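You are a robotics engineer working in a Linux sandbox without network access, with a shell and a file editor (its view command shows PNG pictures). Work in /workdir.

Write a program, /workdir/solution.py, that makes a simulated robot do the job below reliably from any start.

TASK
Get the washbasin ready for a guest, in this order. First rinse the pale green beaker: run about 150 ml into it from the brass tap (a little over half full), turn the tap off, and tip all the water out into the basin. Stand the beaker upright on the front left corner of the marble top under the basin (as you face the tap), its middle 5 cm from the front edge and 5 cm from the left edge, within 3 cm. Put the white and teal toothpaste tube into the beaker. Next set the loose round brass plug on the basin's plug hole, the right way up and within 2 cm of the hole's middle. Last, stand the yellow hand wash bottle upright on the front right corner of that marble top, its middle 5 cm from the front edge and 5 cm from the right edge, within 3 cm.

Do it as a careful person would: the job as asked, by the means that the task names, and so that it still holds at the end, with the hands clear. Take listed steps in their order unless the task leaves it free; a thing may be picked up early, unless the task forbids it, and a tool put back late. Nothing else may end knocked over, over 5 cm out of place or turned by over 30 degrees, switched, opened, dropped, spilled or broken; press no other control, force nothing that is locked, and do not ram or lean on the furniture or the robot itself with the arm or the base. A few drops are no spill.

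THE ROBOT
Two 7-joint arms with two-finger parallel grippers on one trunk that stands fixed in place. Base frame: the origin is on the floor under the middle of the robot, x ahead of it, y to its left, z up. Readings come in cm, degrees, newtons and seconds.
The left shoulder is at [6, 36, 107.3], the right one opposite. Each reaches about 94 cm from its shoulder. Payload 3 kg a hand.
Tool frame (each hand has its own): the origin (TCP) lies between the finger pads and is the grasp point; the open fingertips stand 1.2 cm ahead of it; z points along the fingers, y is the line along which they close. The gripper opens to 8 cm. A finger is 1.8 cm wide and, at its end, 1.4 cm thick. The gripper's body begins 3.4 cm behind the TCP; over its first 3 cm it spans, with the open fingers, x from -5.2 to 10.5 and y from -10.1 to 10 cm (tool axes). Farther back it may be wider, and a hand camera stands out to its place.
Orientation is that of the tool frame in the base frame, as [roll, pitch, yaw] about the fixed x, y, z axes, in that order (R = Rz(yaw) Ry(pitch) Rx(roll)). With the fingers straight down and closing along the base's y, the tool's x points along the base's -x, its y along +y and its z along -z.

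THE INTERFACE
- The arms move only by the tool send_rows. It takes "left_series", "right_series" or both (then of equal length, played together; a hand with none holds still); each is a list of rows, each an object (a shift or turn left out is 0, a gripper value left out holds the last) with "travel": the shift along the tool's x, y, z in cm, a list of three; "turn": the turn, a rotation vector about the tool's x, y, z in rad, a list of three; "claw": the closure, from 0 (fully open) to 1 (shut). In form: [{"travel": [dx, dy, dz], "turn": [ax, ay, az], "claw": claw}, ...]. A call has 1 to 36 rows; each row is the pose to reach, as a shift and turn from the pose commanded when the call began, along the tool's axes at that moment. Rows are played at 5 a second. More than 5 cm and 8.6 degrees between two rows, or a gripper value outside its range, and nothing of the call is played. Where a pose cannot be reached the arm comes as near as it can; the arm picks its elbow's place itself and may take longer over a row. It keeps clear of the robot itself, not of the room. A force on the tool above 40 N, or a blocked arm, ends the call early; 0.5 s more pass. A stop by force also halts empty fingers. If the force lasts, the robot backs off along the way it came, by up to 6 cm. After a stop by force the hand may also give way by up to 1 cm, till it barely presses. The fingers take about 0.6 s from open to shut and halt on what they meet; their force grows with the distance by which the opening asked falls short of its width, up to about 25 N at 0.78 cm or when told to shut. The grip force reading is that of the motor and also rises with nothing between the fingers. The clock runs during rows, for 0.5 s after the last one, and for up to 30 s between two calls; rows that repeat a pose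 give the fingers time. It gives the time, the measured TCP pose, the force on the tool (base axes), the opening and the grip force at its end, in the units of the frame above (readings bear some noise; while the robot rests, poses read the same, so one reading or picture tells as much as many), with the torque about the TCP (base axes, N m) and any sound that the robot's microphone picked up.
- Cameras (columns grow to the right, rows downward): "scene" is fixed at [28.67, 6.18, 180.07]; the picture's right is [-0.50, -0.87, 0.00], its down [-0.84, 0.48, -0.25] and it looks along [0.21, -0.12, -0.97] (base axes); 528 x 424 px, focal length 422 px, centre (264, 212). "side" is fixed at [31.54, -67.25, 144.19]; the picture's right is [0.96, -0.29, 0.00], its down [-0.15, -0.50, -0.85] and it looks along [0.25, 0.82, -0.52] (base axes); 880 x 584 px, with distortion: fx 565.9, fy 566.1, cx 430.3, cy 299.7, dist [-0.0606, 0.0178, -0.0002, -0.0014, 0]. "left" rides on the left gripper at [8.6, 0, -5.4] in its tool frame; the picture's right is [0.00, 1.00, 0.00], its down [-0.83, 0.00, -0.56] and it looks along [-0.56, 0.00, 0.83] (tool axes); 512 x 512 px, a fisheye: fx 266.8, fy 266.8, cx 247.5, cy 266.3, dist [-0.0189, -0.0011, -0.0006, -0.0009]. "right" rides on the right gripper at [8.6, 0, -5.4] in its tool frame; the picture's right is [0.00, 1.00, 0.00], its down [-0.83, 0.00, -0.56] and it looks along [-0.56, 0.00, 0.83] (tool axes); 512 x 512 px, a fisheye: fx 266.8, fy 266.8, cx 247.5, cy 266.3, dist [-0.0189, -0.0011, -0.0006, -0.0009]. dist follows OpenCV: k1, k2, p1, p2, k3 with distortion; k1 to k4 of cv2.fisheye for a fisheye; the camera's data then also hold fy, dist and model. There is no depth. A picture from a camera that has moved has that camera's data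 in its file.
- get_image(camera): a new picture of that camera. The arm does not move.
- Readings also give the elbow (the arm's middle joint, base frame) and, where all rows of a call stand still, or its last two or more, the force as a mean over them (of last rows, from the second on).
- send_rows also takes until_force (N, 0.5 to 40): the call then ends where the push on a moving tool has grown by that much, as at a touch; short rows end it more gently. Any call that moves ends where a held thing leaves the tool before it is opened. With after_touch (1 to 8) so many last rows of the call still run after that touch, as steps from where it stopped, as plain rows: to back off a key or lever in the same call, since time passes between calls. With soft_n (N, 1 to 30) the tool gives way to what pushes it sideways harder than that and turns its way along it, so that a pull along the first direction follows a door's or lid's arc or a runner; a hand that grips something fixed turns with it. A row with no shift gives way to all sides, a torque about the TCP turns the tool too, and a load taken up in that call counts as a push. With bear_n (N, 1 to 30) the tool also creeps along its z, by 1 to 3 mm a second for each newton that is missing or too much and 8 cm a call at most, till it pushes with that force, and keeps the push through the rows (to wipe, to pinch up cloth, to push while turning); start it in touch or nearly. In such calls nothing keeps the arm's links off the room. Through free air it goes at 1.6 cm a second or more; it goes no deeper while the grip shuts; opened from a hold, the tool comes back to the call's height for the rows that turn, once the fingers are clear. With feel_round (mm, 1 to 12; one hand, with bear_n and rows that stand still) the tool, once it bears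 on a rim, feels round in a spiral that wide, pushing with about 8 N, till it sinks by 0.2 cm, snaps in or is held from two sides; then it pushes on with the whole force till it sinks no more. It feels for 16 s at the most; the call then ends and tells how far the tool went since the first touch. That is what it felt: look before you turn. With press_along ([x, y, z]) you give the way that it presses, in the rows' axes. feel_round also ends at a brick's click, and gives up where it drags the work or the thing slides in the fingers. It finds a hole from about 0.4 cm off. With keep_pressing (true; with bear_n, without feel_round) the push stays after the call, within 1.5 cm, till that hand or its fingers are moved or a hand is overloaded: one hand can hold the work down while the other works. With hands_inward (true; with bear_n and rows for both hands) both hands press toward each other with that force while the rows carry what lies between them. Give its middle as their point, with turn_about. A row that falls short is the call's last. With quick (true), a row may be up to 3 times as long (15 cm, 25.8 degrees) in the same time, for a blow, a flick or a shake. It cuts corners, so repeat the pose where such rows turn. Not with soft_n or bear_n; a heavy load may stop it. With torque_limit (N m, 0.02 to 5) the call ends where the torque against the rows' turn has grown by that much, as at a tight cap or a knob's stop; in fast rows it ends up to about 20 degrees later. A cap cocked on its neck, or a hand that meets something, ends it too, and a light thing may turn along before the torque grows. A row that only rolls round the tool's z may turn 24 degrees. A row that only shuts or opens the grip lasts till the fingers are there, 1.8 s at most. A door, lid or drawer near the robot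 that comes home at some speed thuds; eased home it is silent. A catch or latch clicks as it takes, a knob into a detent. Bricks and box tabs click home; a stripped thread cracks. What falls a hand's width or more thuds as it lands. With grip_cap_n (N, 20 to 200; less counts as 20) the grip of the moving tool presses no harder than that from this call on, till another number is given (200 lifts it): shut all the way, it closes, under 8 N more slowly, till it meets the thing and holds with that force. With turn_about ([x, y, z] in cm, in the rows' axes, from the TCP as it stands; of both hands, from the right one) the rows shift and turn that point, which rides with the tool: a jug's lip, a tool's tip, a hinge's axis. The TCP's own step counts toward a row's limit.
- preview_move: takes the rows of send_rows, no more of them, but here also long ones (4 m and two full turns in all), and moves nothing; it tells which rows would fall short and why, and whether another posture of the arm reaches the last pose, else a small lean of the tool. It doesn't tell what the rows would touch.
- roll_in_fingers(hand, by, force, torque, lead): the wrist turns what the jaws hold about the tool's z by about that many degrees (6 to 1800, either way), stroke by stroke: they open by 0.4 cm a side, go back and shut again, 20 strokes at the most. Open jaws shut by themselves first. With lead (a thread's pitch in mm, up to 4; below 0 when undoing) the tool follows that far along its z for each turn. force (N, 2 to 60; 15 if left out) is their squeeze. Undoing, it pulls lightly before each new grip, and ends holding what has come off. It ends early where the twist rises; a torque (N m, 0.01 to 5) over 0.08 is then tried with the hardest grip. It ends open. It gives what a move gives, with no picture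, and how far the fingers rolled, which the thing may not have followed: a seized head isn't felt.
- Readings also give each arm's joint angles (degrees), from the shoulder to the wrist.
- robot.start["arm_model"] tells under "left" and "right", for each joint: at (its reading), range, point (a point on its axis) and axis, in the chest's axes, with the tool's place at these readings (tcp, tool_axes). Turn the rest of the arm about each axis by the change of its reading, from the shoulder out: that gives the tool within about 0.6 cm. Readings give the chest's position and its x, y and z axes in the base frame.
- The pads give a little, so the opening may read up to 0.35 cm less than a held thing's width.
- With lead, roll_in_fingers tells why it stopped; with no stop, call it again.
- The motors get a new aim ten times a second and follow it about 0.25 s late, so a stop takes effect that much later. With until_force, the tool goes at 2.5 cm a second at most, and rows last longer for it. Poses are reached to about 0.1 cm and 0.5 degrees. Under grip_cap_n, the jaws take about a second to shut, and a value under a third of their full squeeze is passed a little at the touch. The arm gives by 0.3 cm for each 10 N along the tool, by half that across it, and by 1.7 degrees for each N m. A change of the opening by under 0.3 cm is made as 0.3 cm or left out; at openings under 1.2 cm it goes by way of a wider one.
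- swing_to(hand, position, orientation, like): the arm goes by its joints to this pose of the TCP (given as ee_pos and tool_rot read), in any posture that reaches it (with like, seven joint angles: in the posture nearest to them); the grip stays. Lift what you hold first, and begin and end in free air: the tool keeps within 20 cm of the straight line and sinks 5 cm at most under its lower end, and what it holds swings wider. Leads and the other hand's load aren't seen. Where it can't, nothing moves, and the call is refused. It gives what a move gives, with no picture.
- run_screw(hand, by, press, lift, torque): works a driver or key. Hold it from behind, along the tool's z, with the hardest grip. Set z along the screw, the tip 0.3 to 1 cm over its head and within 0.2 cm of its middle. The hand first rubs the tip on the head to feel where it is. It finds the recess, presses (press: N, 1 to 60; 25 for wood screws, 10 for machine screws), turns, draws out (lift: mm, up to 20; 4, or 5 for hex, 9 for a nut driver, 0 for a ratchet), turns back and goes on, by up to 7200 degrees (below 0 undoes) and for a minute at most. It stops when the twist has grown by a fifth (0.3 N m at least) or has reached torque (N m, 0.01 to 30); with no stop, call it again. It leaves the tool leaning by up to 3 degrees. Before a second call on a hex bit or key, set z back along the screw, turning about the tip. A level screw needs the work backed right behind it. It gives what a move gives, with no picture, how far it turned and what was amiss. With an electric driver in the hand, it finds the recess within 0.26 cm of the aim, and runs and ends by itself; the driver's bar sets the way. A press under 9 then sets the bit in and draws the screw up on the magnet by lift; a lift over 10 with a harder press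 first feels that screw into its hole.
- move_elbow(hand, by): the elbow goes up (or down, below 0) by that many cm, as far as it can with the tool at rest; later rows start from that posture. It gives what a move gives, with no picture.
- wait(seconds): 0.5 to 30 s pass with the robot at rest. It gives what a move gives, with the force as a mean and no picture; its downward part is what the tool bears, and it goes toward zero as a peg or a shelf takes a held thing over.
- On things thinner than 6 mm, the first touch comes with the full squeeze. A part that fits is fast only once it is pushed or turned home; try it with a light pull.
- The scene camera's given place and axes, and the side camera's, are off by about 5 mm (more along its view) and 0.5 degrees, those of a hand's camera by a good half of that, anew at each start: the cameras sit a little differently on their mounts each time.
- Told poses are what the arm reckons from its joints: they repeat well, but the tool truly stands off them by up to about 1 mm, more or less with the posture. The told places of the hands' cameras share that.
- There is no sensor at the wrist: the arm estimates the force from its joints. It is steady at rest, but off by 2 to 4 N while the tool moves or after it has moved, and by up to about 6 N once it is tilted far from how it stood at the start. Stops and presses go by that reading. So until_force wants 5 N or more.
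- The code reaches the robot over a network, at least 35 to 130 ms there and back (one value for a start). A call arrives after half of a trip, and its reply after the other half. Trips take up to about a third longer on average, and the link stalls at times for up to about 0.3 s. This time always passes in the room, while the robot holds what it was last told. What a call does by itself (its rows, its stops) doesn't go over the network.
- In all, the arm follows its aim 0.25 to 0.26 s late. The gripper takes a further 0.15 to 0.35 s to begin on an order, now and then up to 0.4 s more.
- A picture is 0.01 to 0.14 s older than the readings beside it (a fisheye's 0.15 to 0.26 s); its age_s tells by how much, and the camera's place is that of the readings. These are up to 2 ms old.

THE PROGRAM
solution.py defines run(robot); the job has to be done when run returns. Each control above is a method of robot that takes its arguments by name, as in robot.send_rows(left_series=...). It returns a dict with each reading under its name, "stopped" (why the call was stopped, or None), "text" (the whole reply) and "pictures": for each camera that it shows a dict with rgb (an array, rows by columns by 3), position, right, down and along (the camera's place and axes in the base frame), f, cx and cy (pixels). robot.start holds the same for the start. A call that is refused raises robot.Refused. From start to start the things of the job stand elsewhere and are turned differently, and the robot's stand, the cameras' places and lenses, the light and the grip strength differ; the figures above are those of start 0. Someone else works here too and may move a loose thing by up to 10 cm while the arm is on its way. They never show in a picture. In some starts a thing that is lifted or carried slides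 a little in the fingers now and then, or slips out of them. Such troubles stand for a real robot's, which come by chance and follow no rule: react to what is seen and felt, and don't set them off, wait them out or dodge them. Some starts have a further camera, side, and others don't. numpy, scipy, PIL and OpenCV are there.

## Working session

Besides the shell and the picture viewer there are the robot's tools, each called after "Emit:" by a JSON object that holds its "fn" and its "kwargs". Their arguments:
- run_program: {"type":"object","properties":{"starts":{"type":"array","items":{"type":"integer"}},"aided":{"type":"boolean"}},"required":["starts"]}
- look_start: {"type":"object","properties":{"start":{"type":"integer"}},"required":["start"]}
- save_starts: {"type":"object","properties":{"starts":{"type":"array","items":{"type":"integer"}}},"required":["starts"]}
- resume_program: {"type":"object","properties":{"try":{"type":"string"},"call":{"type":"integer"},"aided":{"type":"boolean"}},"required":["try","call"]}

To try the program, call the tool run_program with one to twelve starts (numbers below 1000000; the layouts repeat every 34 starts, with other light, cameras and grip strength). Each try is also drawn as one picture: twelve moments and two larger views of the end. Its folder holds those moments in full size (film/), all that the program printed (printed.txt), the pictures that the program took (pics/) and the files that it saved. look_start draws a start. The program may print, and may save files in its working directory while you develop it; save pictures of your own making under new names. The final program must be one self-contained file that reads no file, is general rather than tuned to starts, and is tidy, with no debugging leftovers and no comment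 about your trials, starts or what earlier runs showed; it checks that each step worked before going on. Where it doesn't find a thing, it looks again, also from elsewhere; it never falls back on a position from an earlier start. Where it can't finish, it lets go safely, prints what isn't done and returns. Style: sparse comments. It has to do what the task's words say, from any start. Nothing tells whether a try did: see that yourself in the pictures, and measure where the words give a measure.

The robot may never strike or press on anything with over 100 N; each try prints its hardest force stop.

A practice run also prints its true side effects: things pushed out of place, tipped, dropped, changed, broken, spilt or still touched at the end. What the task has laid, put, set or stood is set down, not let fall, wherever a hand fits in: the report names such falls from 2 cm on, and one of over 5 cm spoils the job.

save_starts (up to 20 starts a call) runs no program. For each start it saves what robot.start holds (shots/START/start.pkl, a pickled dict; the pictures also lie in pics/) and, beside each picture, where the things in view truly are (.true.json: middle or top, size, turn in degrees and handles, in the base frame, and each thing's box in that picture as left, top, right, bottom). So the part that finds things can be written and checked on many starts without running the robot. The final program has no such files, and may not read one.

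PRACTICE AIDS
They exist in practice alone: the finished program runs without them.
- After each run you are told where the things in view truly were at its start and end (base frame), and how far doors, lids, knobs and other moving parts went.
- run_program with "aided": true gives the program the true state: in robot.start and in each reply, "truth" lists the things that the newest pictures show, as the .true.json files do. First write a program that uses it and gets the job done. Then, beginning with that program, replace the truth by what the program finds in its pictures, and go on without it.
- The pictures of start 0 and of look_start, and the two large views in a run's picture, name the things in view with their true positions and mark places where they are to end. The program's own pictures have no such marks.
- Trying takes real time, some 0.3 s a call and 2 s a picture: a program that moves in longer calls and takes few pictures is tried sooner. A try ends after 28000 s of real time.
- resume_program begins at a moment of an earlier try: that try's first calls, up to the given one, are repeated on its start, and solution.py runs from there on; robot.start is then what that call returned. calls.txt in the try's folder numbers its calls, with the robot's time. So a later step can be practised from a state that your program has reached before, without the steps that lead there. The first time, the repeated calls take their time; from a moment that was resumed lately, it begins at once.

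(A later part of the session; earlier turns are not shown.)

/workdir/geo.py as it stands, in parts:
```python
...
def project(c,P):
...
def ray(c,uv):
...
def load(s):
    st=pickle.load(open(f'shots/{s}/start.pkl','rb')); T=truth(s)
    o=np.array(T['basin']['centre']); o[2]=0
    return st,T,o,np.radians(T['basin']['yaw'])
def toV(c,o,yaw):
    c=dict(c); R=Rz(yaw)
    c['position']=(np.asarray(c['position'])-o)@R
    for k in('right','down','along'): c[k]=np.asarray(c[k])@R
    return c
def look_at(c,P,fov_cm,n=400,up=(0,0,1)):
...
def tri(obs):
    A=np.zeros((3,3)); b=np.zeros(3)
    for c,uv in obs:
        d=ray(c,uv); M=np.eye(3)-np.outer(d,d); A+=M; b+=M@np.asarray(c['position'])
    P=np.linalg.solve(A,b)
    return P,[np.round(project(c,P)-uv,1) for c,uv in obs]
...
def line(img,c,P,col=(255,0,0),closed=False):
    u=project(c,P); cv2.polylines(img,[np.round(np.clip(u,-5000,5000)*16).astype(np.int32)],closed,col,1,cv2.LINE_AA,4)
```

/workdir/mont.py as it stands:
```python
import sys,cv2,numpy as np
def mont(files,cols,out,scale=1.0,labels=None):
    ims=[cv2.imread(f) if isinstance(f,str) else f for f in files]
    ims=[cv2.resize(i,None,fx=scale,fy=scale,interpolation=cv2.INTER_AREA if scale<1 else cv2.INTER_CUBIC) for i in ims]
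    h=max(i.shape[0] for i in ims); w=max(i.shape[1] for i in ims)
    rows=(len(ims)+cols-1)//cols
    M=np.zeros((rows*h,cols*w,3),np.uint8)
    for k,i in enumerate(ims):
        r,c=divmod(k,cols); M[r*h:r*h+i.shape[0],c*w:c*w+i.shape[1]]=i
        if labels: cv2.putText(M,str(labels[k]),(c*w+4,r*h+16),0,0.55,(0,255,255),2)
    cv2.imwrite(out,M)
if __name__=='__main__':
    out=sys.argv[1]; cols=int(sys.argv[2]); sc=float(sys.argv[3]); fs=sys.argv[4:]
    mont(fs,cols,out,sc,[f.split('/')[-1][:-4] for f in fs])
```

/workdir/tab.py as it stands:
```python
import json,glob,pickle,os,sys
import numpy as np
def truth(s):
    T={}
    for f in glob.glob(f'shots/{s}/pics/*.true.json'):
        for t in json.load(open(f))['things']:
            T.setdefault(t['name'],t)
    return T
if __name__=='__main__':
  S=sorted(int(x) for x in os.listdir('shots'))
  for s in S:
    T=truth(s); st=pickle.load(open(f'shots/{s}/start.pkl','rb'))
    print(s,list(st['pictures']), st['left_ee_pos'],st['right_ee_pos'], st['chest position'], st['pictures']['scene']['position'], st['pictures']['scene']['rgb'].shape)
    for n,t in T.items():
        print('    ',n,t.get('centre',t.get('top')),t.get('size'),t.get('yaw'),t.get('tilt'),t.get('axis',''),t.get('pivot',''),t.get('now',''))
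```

View /workdir/v/a.png

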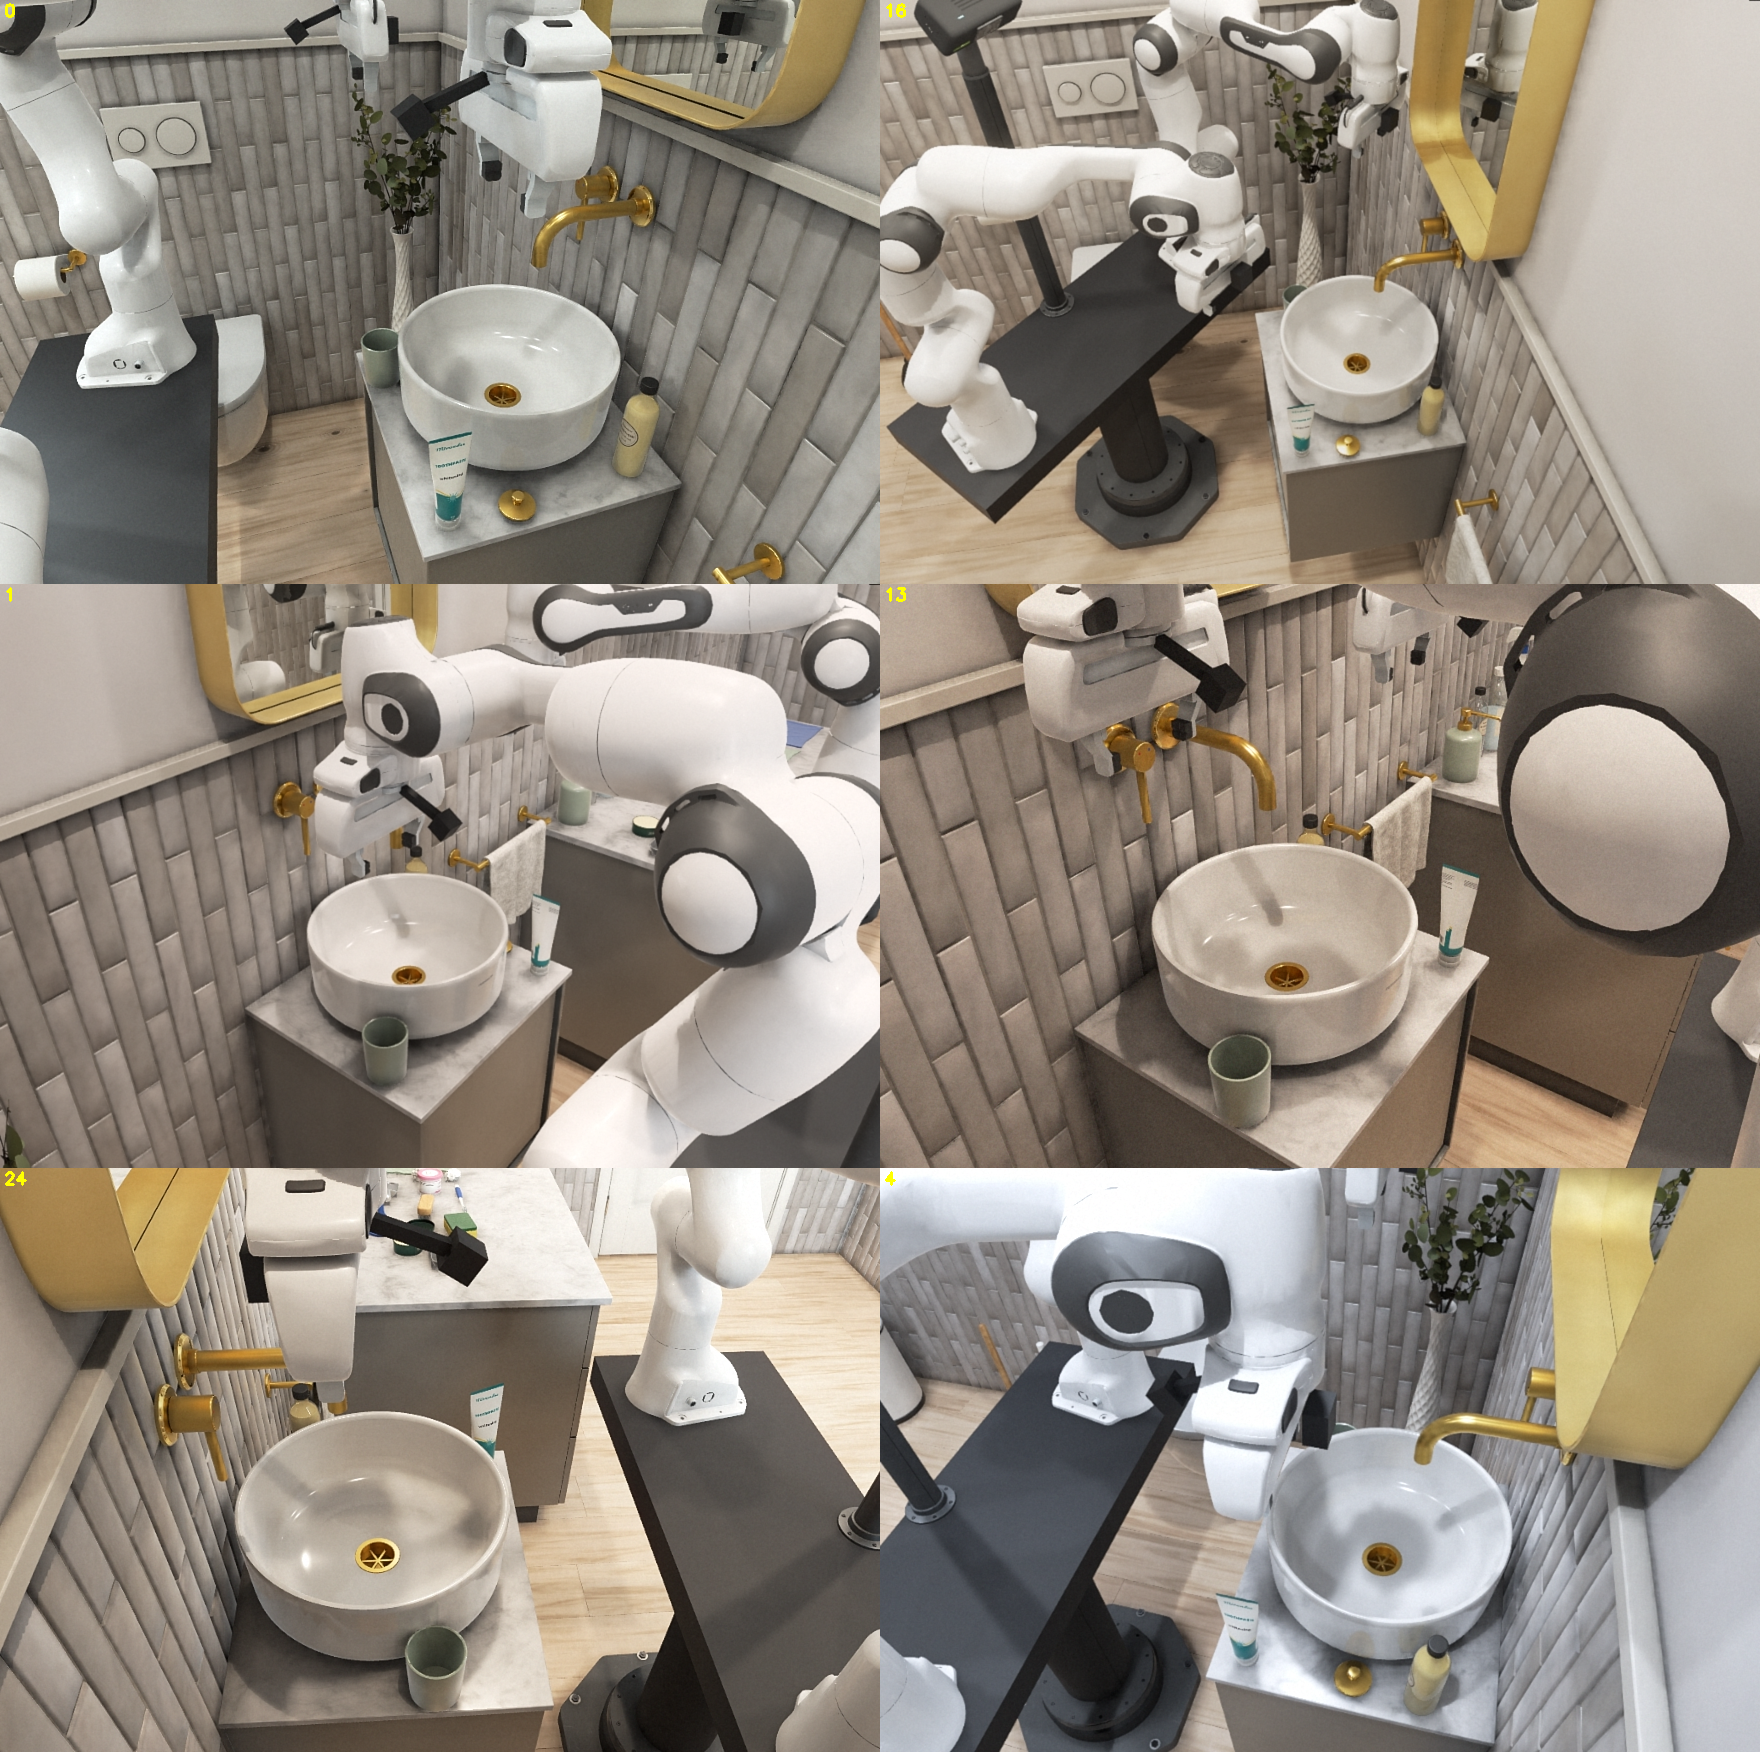

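```bash
cd /workdir; python3 -c "
from geo import *
C={};B={}
for s in [0,16,1,13,24,4,18,26,2,12]:
    st,T,o,y=load(s); C[s]=toV(st['pictures']['side'],o,y); B[s]=st['pictures']['side']
def pl(c,uv,ax,v):
    d=ray(c,np.array(uv,float)); p=np.asarray(c['position']); return (p+d*(v-p[ax])/d[ax]).round(1)
print('table',pl(B[0],(215,316),2,74),pl(B[0],(38,340),2,74),pl(B[16],(993-880,510),2,74),pl(B[16],(888-880,427),2,74),pl(B[24],(593,1358-1168),2,74),pl(B[24],(766,1352-1168),2,74))
def t(n,d): 
    P,e=tri([(C[s],np.array(u)) for s,u in d.items()]); print(n,P.round(2),e)
t('vase top',{0:(401,231),16:(1310-880,182),4:(1442-880,1308-1168),12:(271,758-584)})
print('corner',pl(C[0],(440,200),0,19.6),pl(C[0],(440,40),0,19.6),pl(C[4],(1490-880,200),0,19.6))
print('ledge',pl(C[0],(870,205),0,19.6),pl(C[0],(870,225),0,19.6),pl(C[1],(20,815-584),0,19.6),pl(C[1],(20,835-584),0,19.6))
print('towel',pl(C[0],(765,563),0,19.6),pl(C[16],(1492-880,499),0,19.6))
t('towel',{0:(722,578),16:(1457-880,503),13:(1368-880,832-584)})
print('mirror wall side',pl(C[0],(760,122),0,21),pl(C[0],(830,80),0,21),pl(C[0],(862,5),0,21),pl(C[24],(50,1308-1168),0,21),pl(C[24],(0,1250-1168),0,21))
st,T,o,y=load(0)
from mont import mont
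ims=[];L=[]
for s,k in [(0,'side'),(16,'side'),(1,'side'),(24,'side'),(4,'side'),(18,'side')]:
    st,T,o,y=load(s); c=toV(st['pictures'][k],o,y); im=c['rgb'][...,::-1].copy()
    for x,col in ((12,(255,0,0)),(20,(0,0,255))):
        line(im,c,np.array([[x,yy,zz] for yy,zz in [(23,190),(23,160),(23,130),(23,124),(0,124),(-25,124),(-25,130),(-25,160),(-25,190)]]),col)
    ims.append(im); L.append(s)
mont(ims,2,'v/a.png',0.8,L)
"
```

```text
table [16.1 50.  74. ] [-21.2  51.3  74. ] [ 17.4 -47.7  74. ] [-19.5 -48.5  74. ] [ 16.8 -49.4  74. ] [-20.2 -49.9  74. ]
vase top [ 1.17 73.45 78.32] [array([ 1.9, -0. ]), array([-3.2,  0.6]), array([ 2. , -2.2]), array([1. , 1.8])]
corner [19.6 96.9 76.5] [ 19.6  98.  124.3] [ 19.6 121.4  25.6]
ledge [ 19.6 -32.7 125.1] [ 19.6 -33.4 123.4] [ 19.6  50.  125.8] [ 19.6  50.7 123.4]
towel [ 19.6 -38.9  78.8] [ 19.6 -39.2  80.5]
towel [ 10.75 -39.99  81.77] [array([ 0.1, -0.6]), array([-5. ,  3.6]), array([-5.5, -2.9])]
mirror wall side [ 21.  -16.3 128.6] [ 21.  -23.3 134.5] [ 21.  -24.  141.3] [ 21.   18.1 130.9] [ 21.   21.2 136.9]
```

View /workdir/v/a.png

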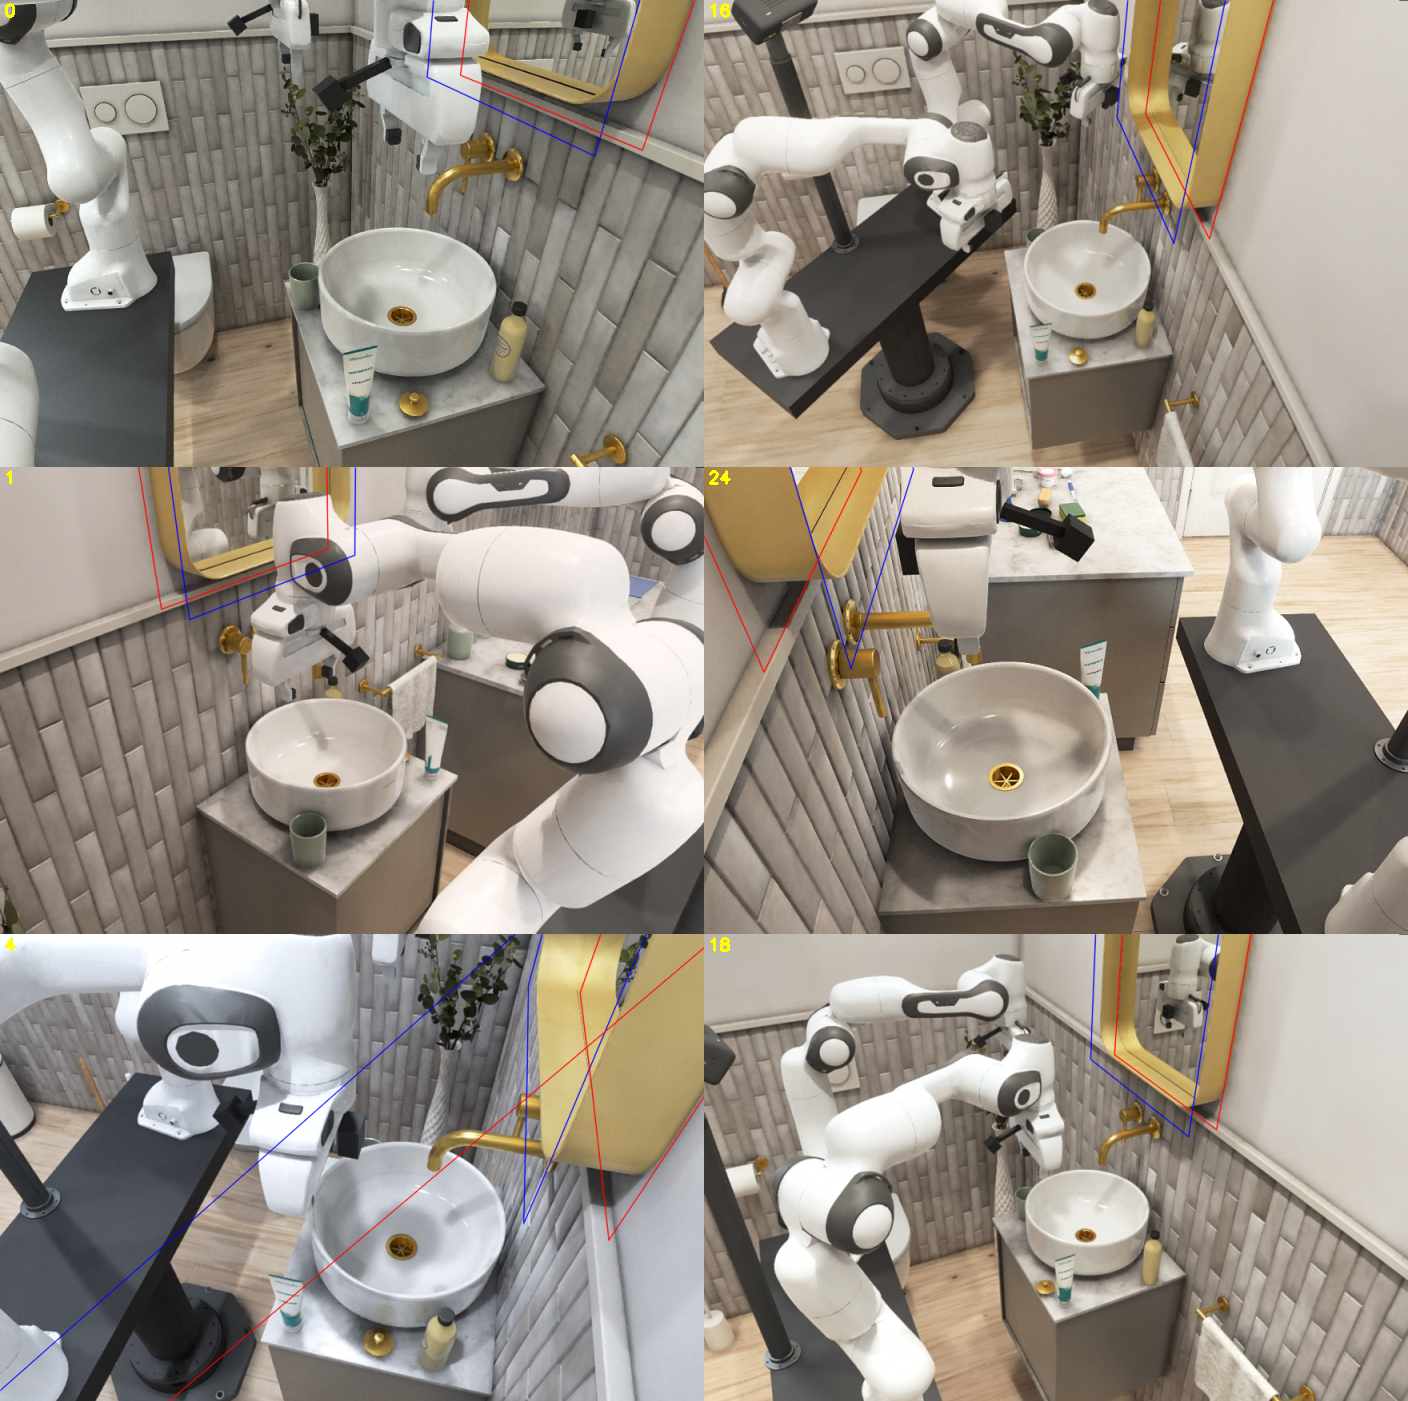

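```bash
cd /workdir; cat > kin.py <<'E'
import numpy as np
def rot(axis, ang):
    a = np.asarray(axis, float); a = a / np.linalg.norm(a)
    K = np.array([[0, -a[2], a[1]], [a[2], 0, -a[0]], [-a[1], a[0], 0]])
    ang = np.asarray(ang, float)[..., None, None]
    return np.eye(3) + np.sin(ang) * K + (1 - np.cos(ang)) * (K @ K)
def mv(R, v):
    return np.einsum('...ij,...j->...i', R, v)
class Kin:
    def __init__(s, m, chest):
        w = np.array(m['axis'], float); w /= np.linalg.norm(w, axis=1, keepdims=True)
        p = np.array(m['point'], float) + chest
        s.lim = np.radians(m['range'])
        s.w, s.p = w, p
        s.tcp = np.array(m['tcp']) + chest; s.axes = np.array(m['tool_axes']).T
        R, t = s.frames(-np.radians(m['at']))
        s.w = np.round(mv(R, w)); s.p = mv(R, p) + t
        s.tcp = R[6] @ s.tcp + t[6]; s.axes = R[6] @ s.axes
    def frames(s, q):
        q = np.asarray(q); R = np.broadcast_to(np.eye(3), q.shape[:-1] + (3, 3)); t = np.zeros(q.shape[:-1] + (3,))
        Rs, ts = [], []
        for i in range(7):
            E = rot(s.w[i], q[..., i]); t = t + mv(R, s.p[i] - E @ s.p[i]); R = R @ E
            Rs.append(R); ts.append(t)
        return np.stack(Rs, -3), np.stack(ts, -2)
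    def fk(s, q):
        R, t = s.frames(q); return R[..., 6, :, :] @ s.tcp + t[..., 6, :], R[..., 6, :, :] @ s.axes
E
python3 -c "
from geo import *
from kin import *
np.set_printoptions(precision=3,suppress=True)
for s in (0,16):
  st,T,o,y=load(s)
  for h in('left','right'):
    k=Kin(st['arm_model'][h],np.array(st['chest position']))
    print(h,k.w.tolist(),k.p.round(2).tolist(),k.tcp,k.axes.round(3).tolist()); print(k.fk(np.radians(st[h+'_joint angles']))[0],st[h+'_ee_pos'])
"
python3 -c "
from geo import *
from mont import mont
ims=[];L=[]
def box(im,c,P,R,lo,hi,col):
    import itertools
    for a in range(3):
        o=[i for i in range(3) if i!=a]
        for u,v in itertools.product((0,1),(0,1)):
            p=np.zeros((2,3)); p[:,a]=lo[a],hi[a]; p[:,o[0]]=(lo,hi)[u][o[0]]; p[:,o[1]]=(lo,hi)[v][o[1]]
            line(im,c,P+p@R.T,col)
for s,h in [(2,'right'),(24,'left'),(4,'right'),(26,'right'),(1,'left'),(13,'left')]:
    st,T,o,y=load(s); c=st['pictures']['side']; P=np.array(st[h+'_ee_pos']); R=Rot.from_euler('xyz',st[h+'_tool_rot'],degrees=True).as_matrix()
    v=look_at(c,P+[0,0,10],36,600); im=v['rgb'][...,::-1].copy()
    box(im,v,P,R,(-2.2,-10.1,-10),(2.2,10.1,-3.4),(255,0,0))
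    box(im,v,P,R,(-5.2,-4,-10.5),(-2.5,4,-6),(0,0,255))
    box(im,v,P,R,(7.8,-1.4,-8.2),(10.8,1.4,-5),(0,255,0))
    box(im,v,P,R,(-3.2,-9.5,-15),(3.2,0,-10.5),(0,255,255))
    box(im,v,P,R,(-.9,4,-3.4),(.9,5.4,1.2),(255,0,255));box(im,v,P,R,(-.9,-5.4,-3.4),(.9,-4,1.2),(255,0,255))
    ims.append(im); L.append(s)
mont(ims,3,'v/a.png',1,L)
"
```

```text
left [[0.0, 0.0, -1.0], [-0.0, 1.0, 0.0], [-0.0, -0.0, -1.0], [-0.0, 1.0, 0.0], [-0.0, 0.0, -1.0], [-0.0, 1.0, 0.0], [-0.0, -0.0, -1.0]] [[6.0, 35.99, 107.31], [6.0, 35.99, 107.31], [6.01, 35.99, 138.91], [14.26, 35.99, 138.91], [6.01, 35.98, 177.31], [6.01, 35.98, 177.31], [-2.79, 35.98, 188.0]] [ -2.791  35.985 198.005] [[1.0, -0.0, 0.0], [0.0, 1.0, 0.0], [-0.0, -0.0, 1.0]]
[ 48.417  20.885 128.292] [48.44, 20.96, 128.31]
right [[0.0, 0.0, 1.0], [0.0, 1.0, 0.0], [0.0, 0.0, 1.0], [0.0, 1.0, -0.0], [0.0, -0.0, 1.0], [0.0, 1.0, 0.0], [0.0, -0.0, 1.0]] [[6.0, -36.01, 107.31], [6.0, -36.01, 107.31], [6.0, -36.01, 138.91], [14.25, -36.01, 138.91], [6.01, -36.01, 177.32], [6.01, -36.01, 177.32], [-2.79, -36.01, 188.02]] [ -2.795 -36.007 198.021] [[1.0, 0.0, 0.0], [-0.0, 1.0, -0.0], [-0.0, 0.0, 1.0]]
[ 53.355 -22.018 126.051] [53.38, -22.06, 126.02]
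left [[0.0, 0.0, -1.0], [0.0, 1.0, 0.0], [-0.0, 0.0, -1.0], [0.0, 1.0, -0.0], [0.0, -0.0, -1.0], [0.0, 1.0, -0.0], [0.0, -0.0, -1.0]] [[6.01, 36.0, 107.32], [6.01, 36.0, 107.32], [6.01, 36.0, 138.92], [14.26, 36.0, 138.92], [6.0, 36.0, 177.32], [6.0, 36.0, 177.32], [-2.8, 36.01, 188.03]] [ -2.802  36.003 198.031] [[1.0, 0.0, -0.0], [-0.0, 1.0, 0.0], [0.0, -0.0, 1.0]]
[ 51.022  41.317 128.071] [51.02, 41.38, 128.05]
right [[0.0, 0.0, 1.0], [-0.0, 1.0, 0.0], [-0.0, -0.0, 1.0], [0.0, 1.0, -0.0], [0.0, 0.0, 1.0], [0.0, 1.0, -0.0], [0.0, 0.0, 1.0]] [[6.01, -36.0, 107.32], [6.01, -36.0, 107.32], [6.01, -36.0, 138.92], [14.25, -36.0, 138.92], [6.0, -36.0, 177.32], [6.0, -36.0, 177.32], [-2.8, -35.99, 188.03]] [ -2.804 -36.    198.032] [[1.0, 0.0, 0.0], [-0.0, 1.0, 0.0], [-0.0, -0.0, 1.0]]
[ 48.385  -3.    119.129] [48.38, -3.02, 119.1]
```

View /workdir/v/a.png

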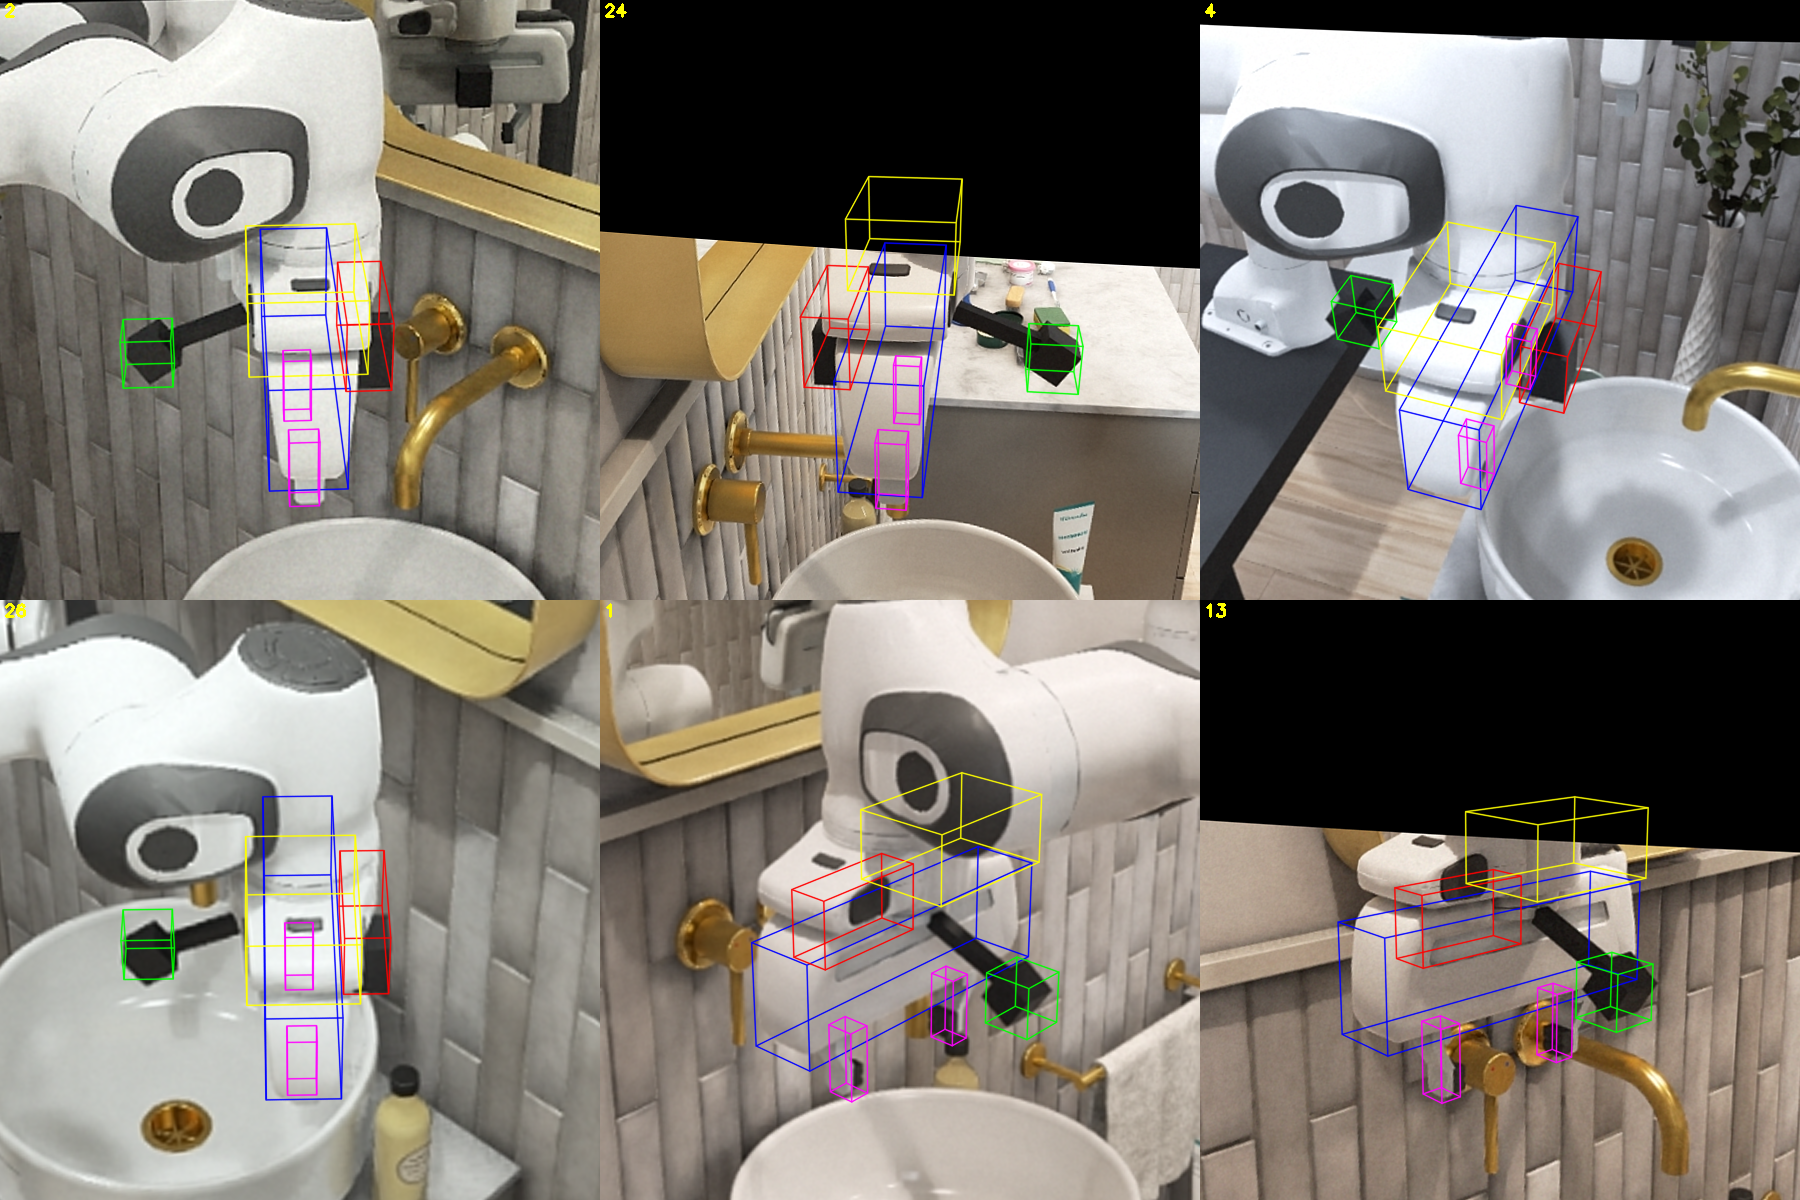

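```bash
cd /workdir; mkdir -p src; cat > src/a_model.py <<'E'
import itertools

import cv2
import numpy as np
from scipy import ndimage
from scipy.optimize import least_squares
from scipy.spatial.transform import Rotation

# Lengths are in cm. The work is planned in the vanity frame: origin on the floor under the
# plug hole, x toward the wall with the tap, y to the left as one faces the tap, z up.
TOP_Z = 76.6
FRONT_X, WALL_X = -21.2, 19.6
RIGHT_Y, LEFT_Y = -23.85, 22.85
RIM_R, RIM_Z = 17.8, 91.2
HOLE_Z = 78.7
OUTLET = np.array([2.7, -1.6, 105.3])
SPOUT = np.array([[19.6, -1.6, 112.2], [7.7, -1.6, 112.2], [5.2, -1.6, 111.5],
                  [3.4, -1.6, 109.7], [2.7, -1.6, 107.2], [2.7, -1.6, 106.2]])
LEVER_PIVOT = np.array([15.6, 7.9, 111.4])
BASIN_PROFILE = np.array([[0, 76.6], [12.5, 76.6], [15.5, 78.2], [17.2, 80.8], [17.8, 84], [17.8, 91.2],
                          [16.6, 91.2], [16.2, 85], [14.8, 82], [12, 80.2], [8, 79.3], [3.4, 78.7], [0, 78.7]])
X, Y, Z = np.eye(3)


def unit(v):
    v = np.asarray(v, float)
    return v / (np.linalg.norm(v, axis=-1, keepdims=True) + 1e-12)


def rot(axis, angle):
    x, y, z = unit(axis)
    k = np.array([[0, -z, y], [z, 0, -x], [-y, x, 0]])
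    angle = np.asarray(angle, float)[..., None, None]
    return np.eye(3) + np.sin(angle) * k + (1 - np.cos(angle)) * (k @ k)


def rotd(axis, degrees):
    return rot(axis, np.radians(degrees))


def apply(R, v):
    return np.einsum('...ij,...j->...i', R, v)


def rotvec(R):
    return Rotation.from_matrix(R).as_rotvec()


def heading(degrees):
    return rotd(Z, degrees) @ X


def bearing(v):
    return np.degrees(np.arctan2(v[1], v[0]))


def wrap(degrees):
    return (degrees + 180) % 360 - 180


def tool_axes(head, tilt, roll=0):
    """Fingers tilted from straight down toward a heading; unrolled, the camera is underneath."""
    return rotd(Z, head) @ rotd(Y, 180 - tilt) @ rotd(Z, roll)


def segment_distance(P, a, b):
    a, b = np.asarray(a, float), np.asarray(b, float)
    t = np.clip((P - a) @ (b - a) / ((b - a) @ (b - a) + 1e-12), 0, 1)
    return np.linalg.norm(P - a - t[..., None] * (b - a), axis=-1)


def box_distance(P, lo, hi):
    d = np.maximum(np.asarray(lo) - P, P - np.asarray(hi))
    return np.linalg.norm(np.maximum(d, 0), axis=-1) + np.minimum(d.max(-1), 0)


def basin_field():
    outline = np.vstack([BASIN_PROFILE[:-1], BASIN_PROFILE[-2:0:-1] * [-1, 1]])
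    solid = np.zeros((700, 800), np.uint8)
    cv2.fillPoly(solid, [np.round((outline - [0, 55]) * 10).astype(np.int32)], 1)
    return (ndimage.distance_transform_edt(1 - solid) - ndimage.distance_transform_edt(solid)) / 10


BASIN_FIELD = basin_field()


def basin_distance(P):
    at = [(P[..., 2] - 55) * 10, np.hypot(P[..., 0], P[..., 1]) * 10]
    return ndimage.map_coordinates(BASIN_FIELD, at, order=1, mode='nearest')


def room_distance(P):
    """Distance from points to the fixed furniture, without the tap's lever."""
    d = [WALL_X - P[..., 0], 95 - P[..., 1], basin_distance(P),
         box_distance(P, (FRONT_X, RIGHT_Y, 20), (WALL_X, LEFT_Y, TOP_Z)),
         box_distance(P, (12.5, -25, 127), (30, 23, 220)),  # mirror
         box_distance(P, (18, -200, 122.5), (30, 200, 126.5)),  # ledge
         box_distance(P, (9, -80, 40), (30, -37, 83.5)),  # towel rail
         box_distance(P, (-42, -200, 0), (30, -78, 105)),  # next cabinet
         segment_distance(P, (1, 73.5, 0), (1, 73.5, 104)) - 15,  # vase
         segment_distance(P, (16, 7.9, 112.2), (22, 7.9, 112.2)) - 2.8]  # knob
    d += [segment_distance(P, a, b) - 1.2 for a, b in zip(SPOUT, SPOUT[1:])]
    return np.min(d, axis=0)


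def hand_spheres(side, gap):
    """Spheres (x, y, z, radius) that cover a gripper, in its tool frame."""
    s = [(0, f * (gap / 2 + y), z, r) for f in (-1, 1)
         for y, z, r in ((0.7, 0.45, 0.85), (0.8, -0.7, 0.95), (1.4, -1.9, 1.05), (1.6, -3, 1.05))]
    s += [(0, y, -5.3, 2.0) for y in np.linspace(-8.3, 8.3, 9)]
    s += [(0, y, -8.0, 2.9) for y in np.linspace(-7.3, 7.3, 7)]
    s += [(-3.7, 0, -7.2, 1.9), (-3.7, 0, -9.2, 1.9)]
    s += [(9.1, 0, -6.4, 2.0), (6.5, 0, -7.6, 1.2), (4.3, 0, -8.5, 1.2)]
    s += [(x, -side * y, -12.3, 2.2) for x in (-1.5, 1.5) for y in (4.5, 7.5)]
    s += [(0, 0, -13, 4.6)]
    return np.array(s, float)


class Kinematics:
    """Forward and closed-form inverse kinematics of one arm, in the robot's base frame."""

    # link, x, y, z, radius: from the shoulder, with the right arm stretched upward
    LINK_SPHERES = np.array([
        (1, 0, 0, 8, 8), (1, 0, 0, 16, 6.5), (2, 2, 0, 24, 7), (2, 8.25, -5, 31.6, 7), (3, 8.25, 5, 31.6, 7),
        (3, 2, 0, 39, 7), (4, 0, 0, 46, 6.2), (4, 0, -2, 53, 6.2), (4, 0, -7, 59, 4.6), (4, 0, -8.5, 64, 4.2),
        (4, 0, -7, 70, 6), (5, 0, 0, 70, 5.5), (5, -5, 0, 69, 5), (5, -8.8, 0, 66, 5), (5, -8.8, 0, 72, 5)])

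    def __init__(self, model, chest):
        self.limits = np.radians(model['range'])
        self.axis, self.point = unit(model['axis']), np.array(model['point']) + chest
        R, t = self.frames(-np.radians(model['at']))
        self.axis, self.point = np.round(apply(R, self.axis)), apply(R, self.point) + t
        self.tcp = R[6] @ (np.array(model['tcp']) + chest) + t[6]
        self.side = self.axis[0, 2]
        self.shoulder = self.point[0]

    def frames(self, q):
        R, t, Rs, ts = np.eye(3), np.zeros(3), [], []
        for i in range(7):
            turn = rot(self.axis[i], q[..., i])
            t = t + apply(R, self.point[i] - turn @ self.point[i])
            R = R @ turn
            Rs.append(R)
            ts.append(t)
        return np.stack(Rs, -3), np.stack(ts, -2)

    def pose(self, q):
        R, t = self.frames(q)
        return R[..., 6, :, :] @ self.tcp + t[..., 6, :], R[..., 6, :, :]

    def links(self, q):
        R, t = self.frames(q)
        s = self.LINK_SPHERES
        link = s[:, 0].astype(int)
        return apply(R[..., link, :, :], s[:, 1:4] * [1, self.side, 1] + self.shoulder) + t[..., link, :], s[:, 4]

    def slack(self, q):
        return np.minimum(q - self.limits[:, 0], self.limits[:, 1] - q).min(-1)

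    def postures(self, p, R, step=3.0):
        """Joint angles that reach a pose, sampled over the last joint."""
        upper, fore = self.point[3] - self.shoulder, self.point[4] - self.point[3]
        q7 = np.arange(*self.limits[6], np.radians(step))
        R6 = R @ rot(self.axis[6], -q7)
        offset = self.tcp - self.point[4]
        wrist = p - R[:, 2] * offset[2] - R6[:, :, 0] * offset[0] - self.shoulder
        lu, lf = np.linalg.norm(upper), np.linalg.norm(fore)
        found = []
        with np.errstate(invalid='ignore'):
            q4 = (np.arctan2(upper[0], upper[2]) - np.arctan2(fore[0], fore[2])
                  + np.arccos(((wrist ** 2).sum(1) - lu ** 2 - lf ** 2) / (2 * lu * lf)))
            u = -apply(rot(Y, -q4), upper) - fore
            v = -apply(R6.transpose(0, 2, 1), wrist)
            for flip in (1, -1):
                q6 = flip * np.arccos(u[:, 2] / np.hypot(v[:, 0], v[:, 2])) - np.arctan2(v[:, 0], v[:, 2])
                m = apply(rot(Y, q6), v)
                q5 = np.arctan2(u[:, 1], u[:, 0]) - np.arctan2(m[:, 1], m[:, 0])
                R3 = R6 @ rot(Y, -q6) @ rot(Z, -q5) @ rot(Y, -q4)
                for lean in (1, -1):
                    q1 = np.arctan2(lean * R3[:, 1, 2], lean * R3[:, 0, 2])
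                    q3 = np.arctan2(lean * R3[:, 2, 1], -lean * R3[:, 2, 0])
                    q2 = lean * np.arccos(R3[:, 2, 2])
                    found.append(np.stack([self.side * q1, q2, self.side * q3, q4, self.side * q5, q6, q7], 1))
            q = np.concatenate(found)
            q = (q - self.limits[:, 0]) % (2 * np.pi) + self.limits[:, 0]
            return q[self.slack(q) > 0]
E
cat > t1.py <<'E'
from geo import *
import sys; sys.path.insert(0,'src')
from a_model import *
from mont import mont
ims=[];L=[]
for s in [2,18,26,1]:
    st,T,o,y=load(s); c=st['pictures']['side']; im=c['rgb'][...,::-1].copy()
    for h in('left','right'):
        k=Kinematics(st['arm_model'][h],np.array(st['chest position'])); q=np.radians(st[h+'_joint angles'])
        p,R=k.pose(q); Q=k.postures(p,R,1); pp,RR=k.pose(Q); print(len(Q),abs(pp-p).max(),abs(RR-R).max(),np.degrees(abs(Q-q).max(1).min()))
        C,r=k.links(q); hs=hand_spheres(k.side,8); C=np.vstack([C,p+hs[:,:3]@R.T]); r=np.r_[r,hs[:,3]]
        for a,b in zip(C,r):
            d=(a-c['position'])@c['along']
            if d>10:
                u=project(c,a); cv2.circle(im,(int(u[0]),int(u[1])),int(b*c['f']/d),(0,0,255),1)
    ims.append(im); L.append(s)
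mont(ims,2,'v/a.png',1,L)
E
python3 t1.py
```

```text
277 0.009414756669254842 1.0216977112433023e-11 0.4940455233851816
219 0.010162869343702141 2.028246450999638e-11 3.0048236082848745
220 0.008662136006179821 1.1568312089917055e-10 8.047502197133852
226 0.01687208167216525 1.6642211182272063e-11 0.9307882513199803
247 0.012367166559762666 1.1933634907080465e-11 0.30698833610368303
190 0.00862017544143967 2.354112759762883e-11 1.051091356924212
242 0.013564387226836061 1.2309759982176427e-11 1.418535861867664
199 0.004602583301160479 3.740280828112841e-11 1.1147539151574615
```

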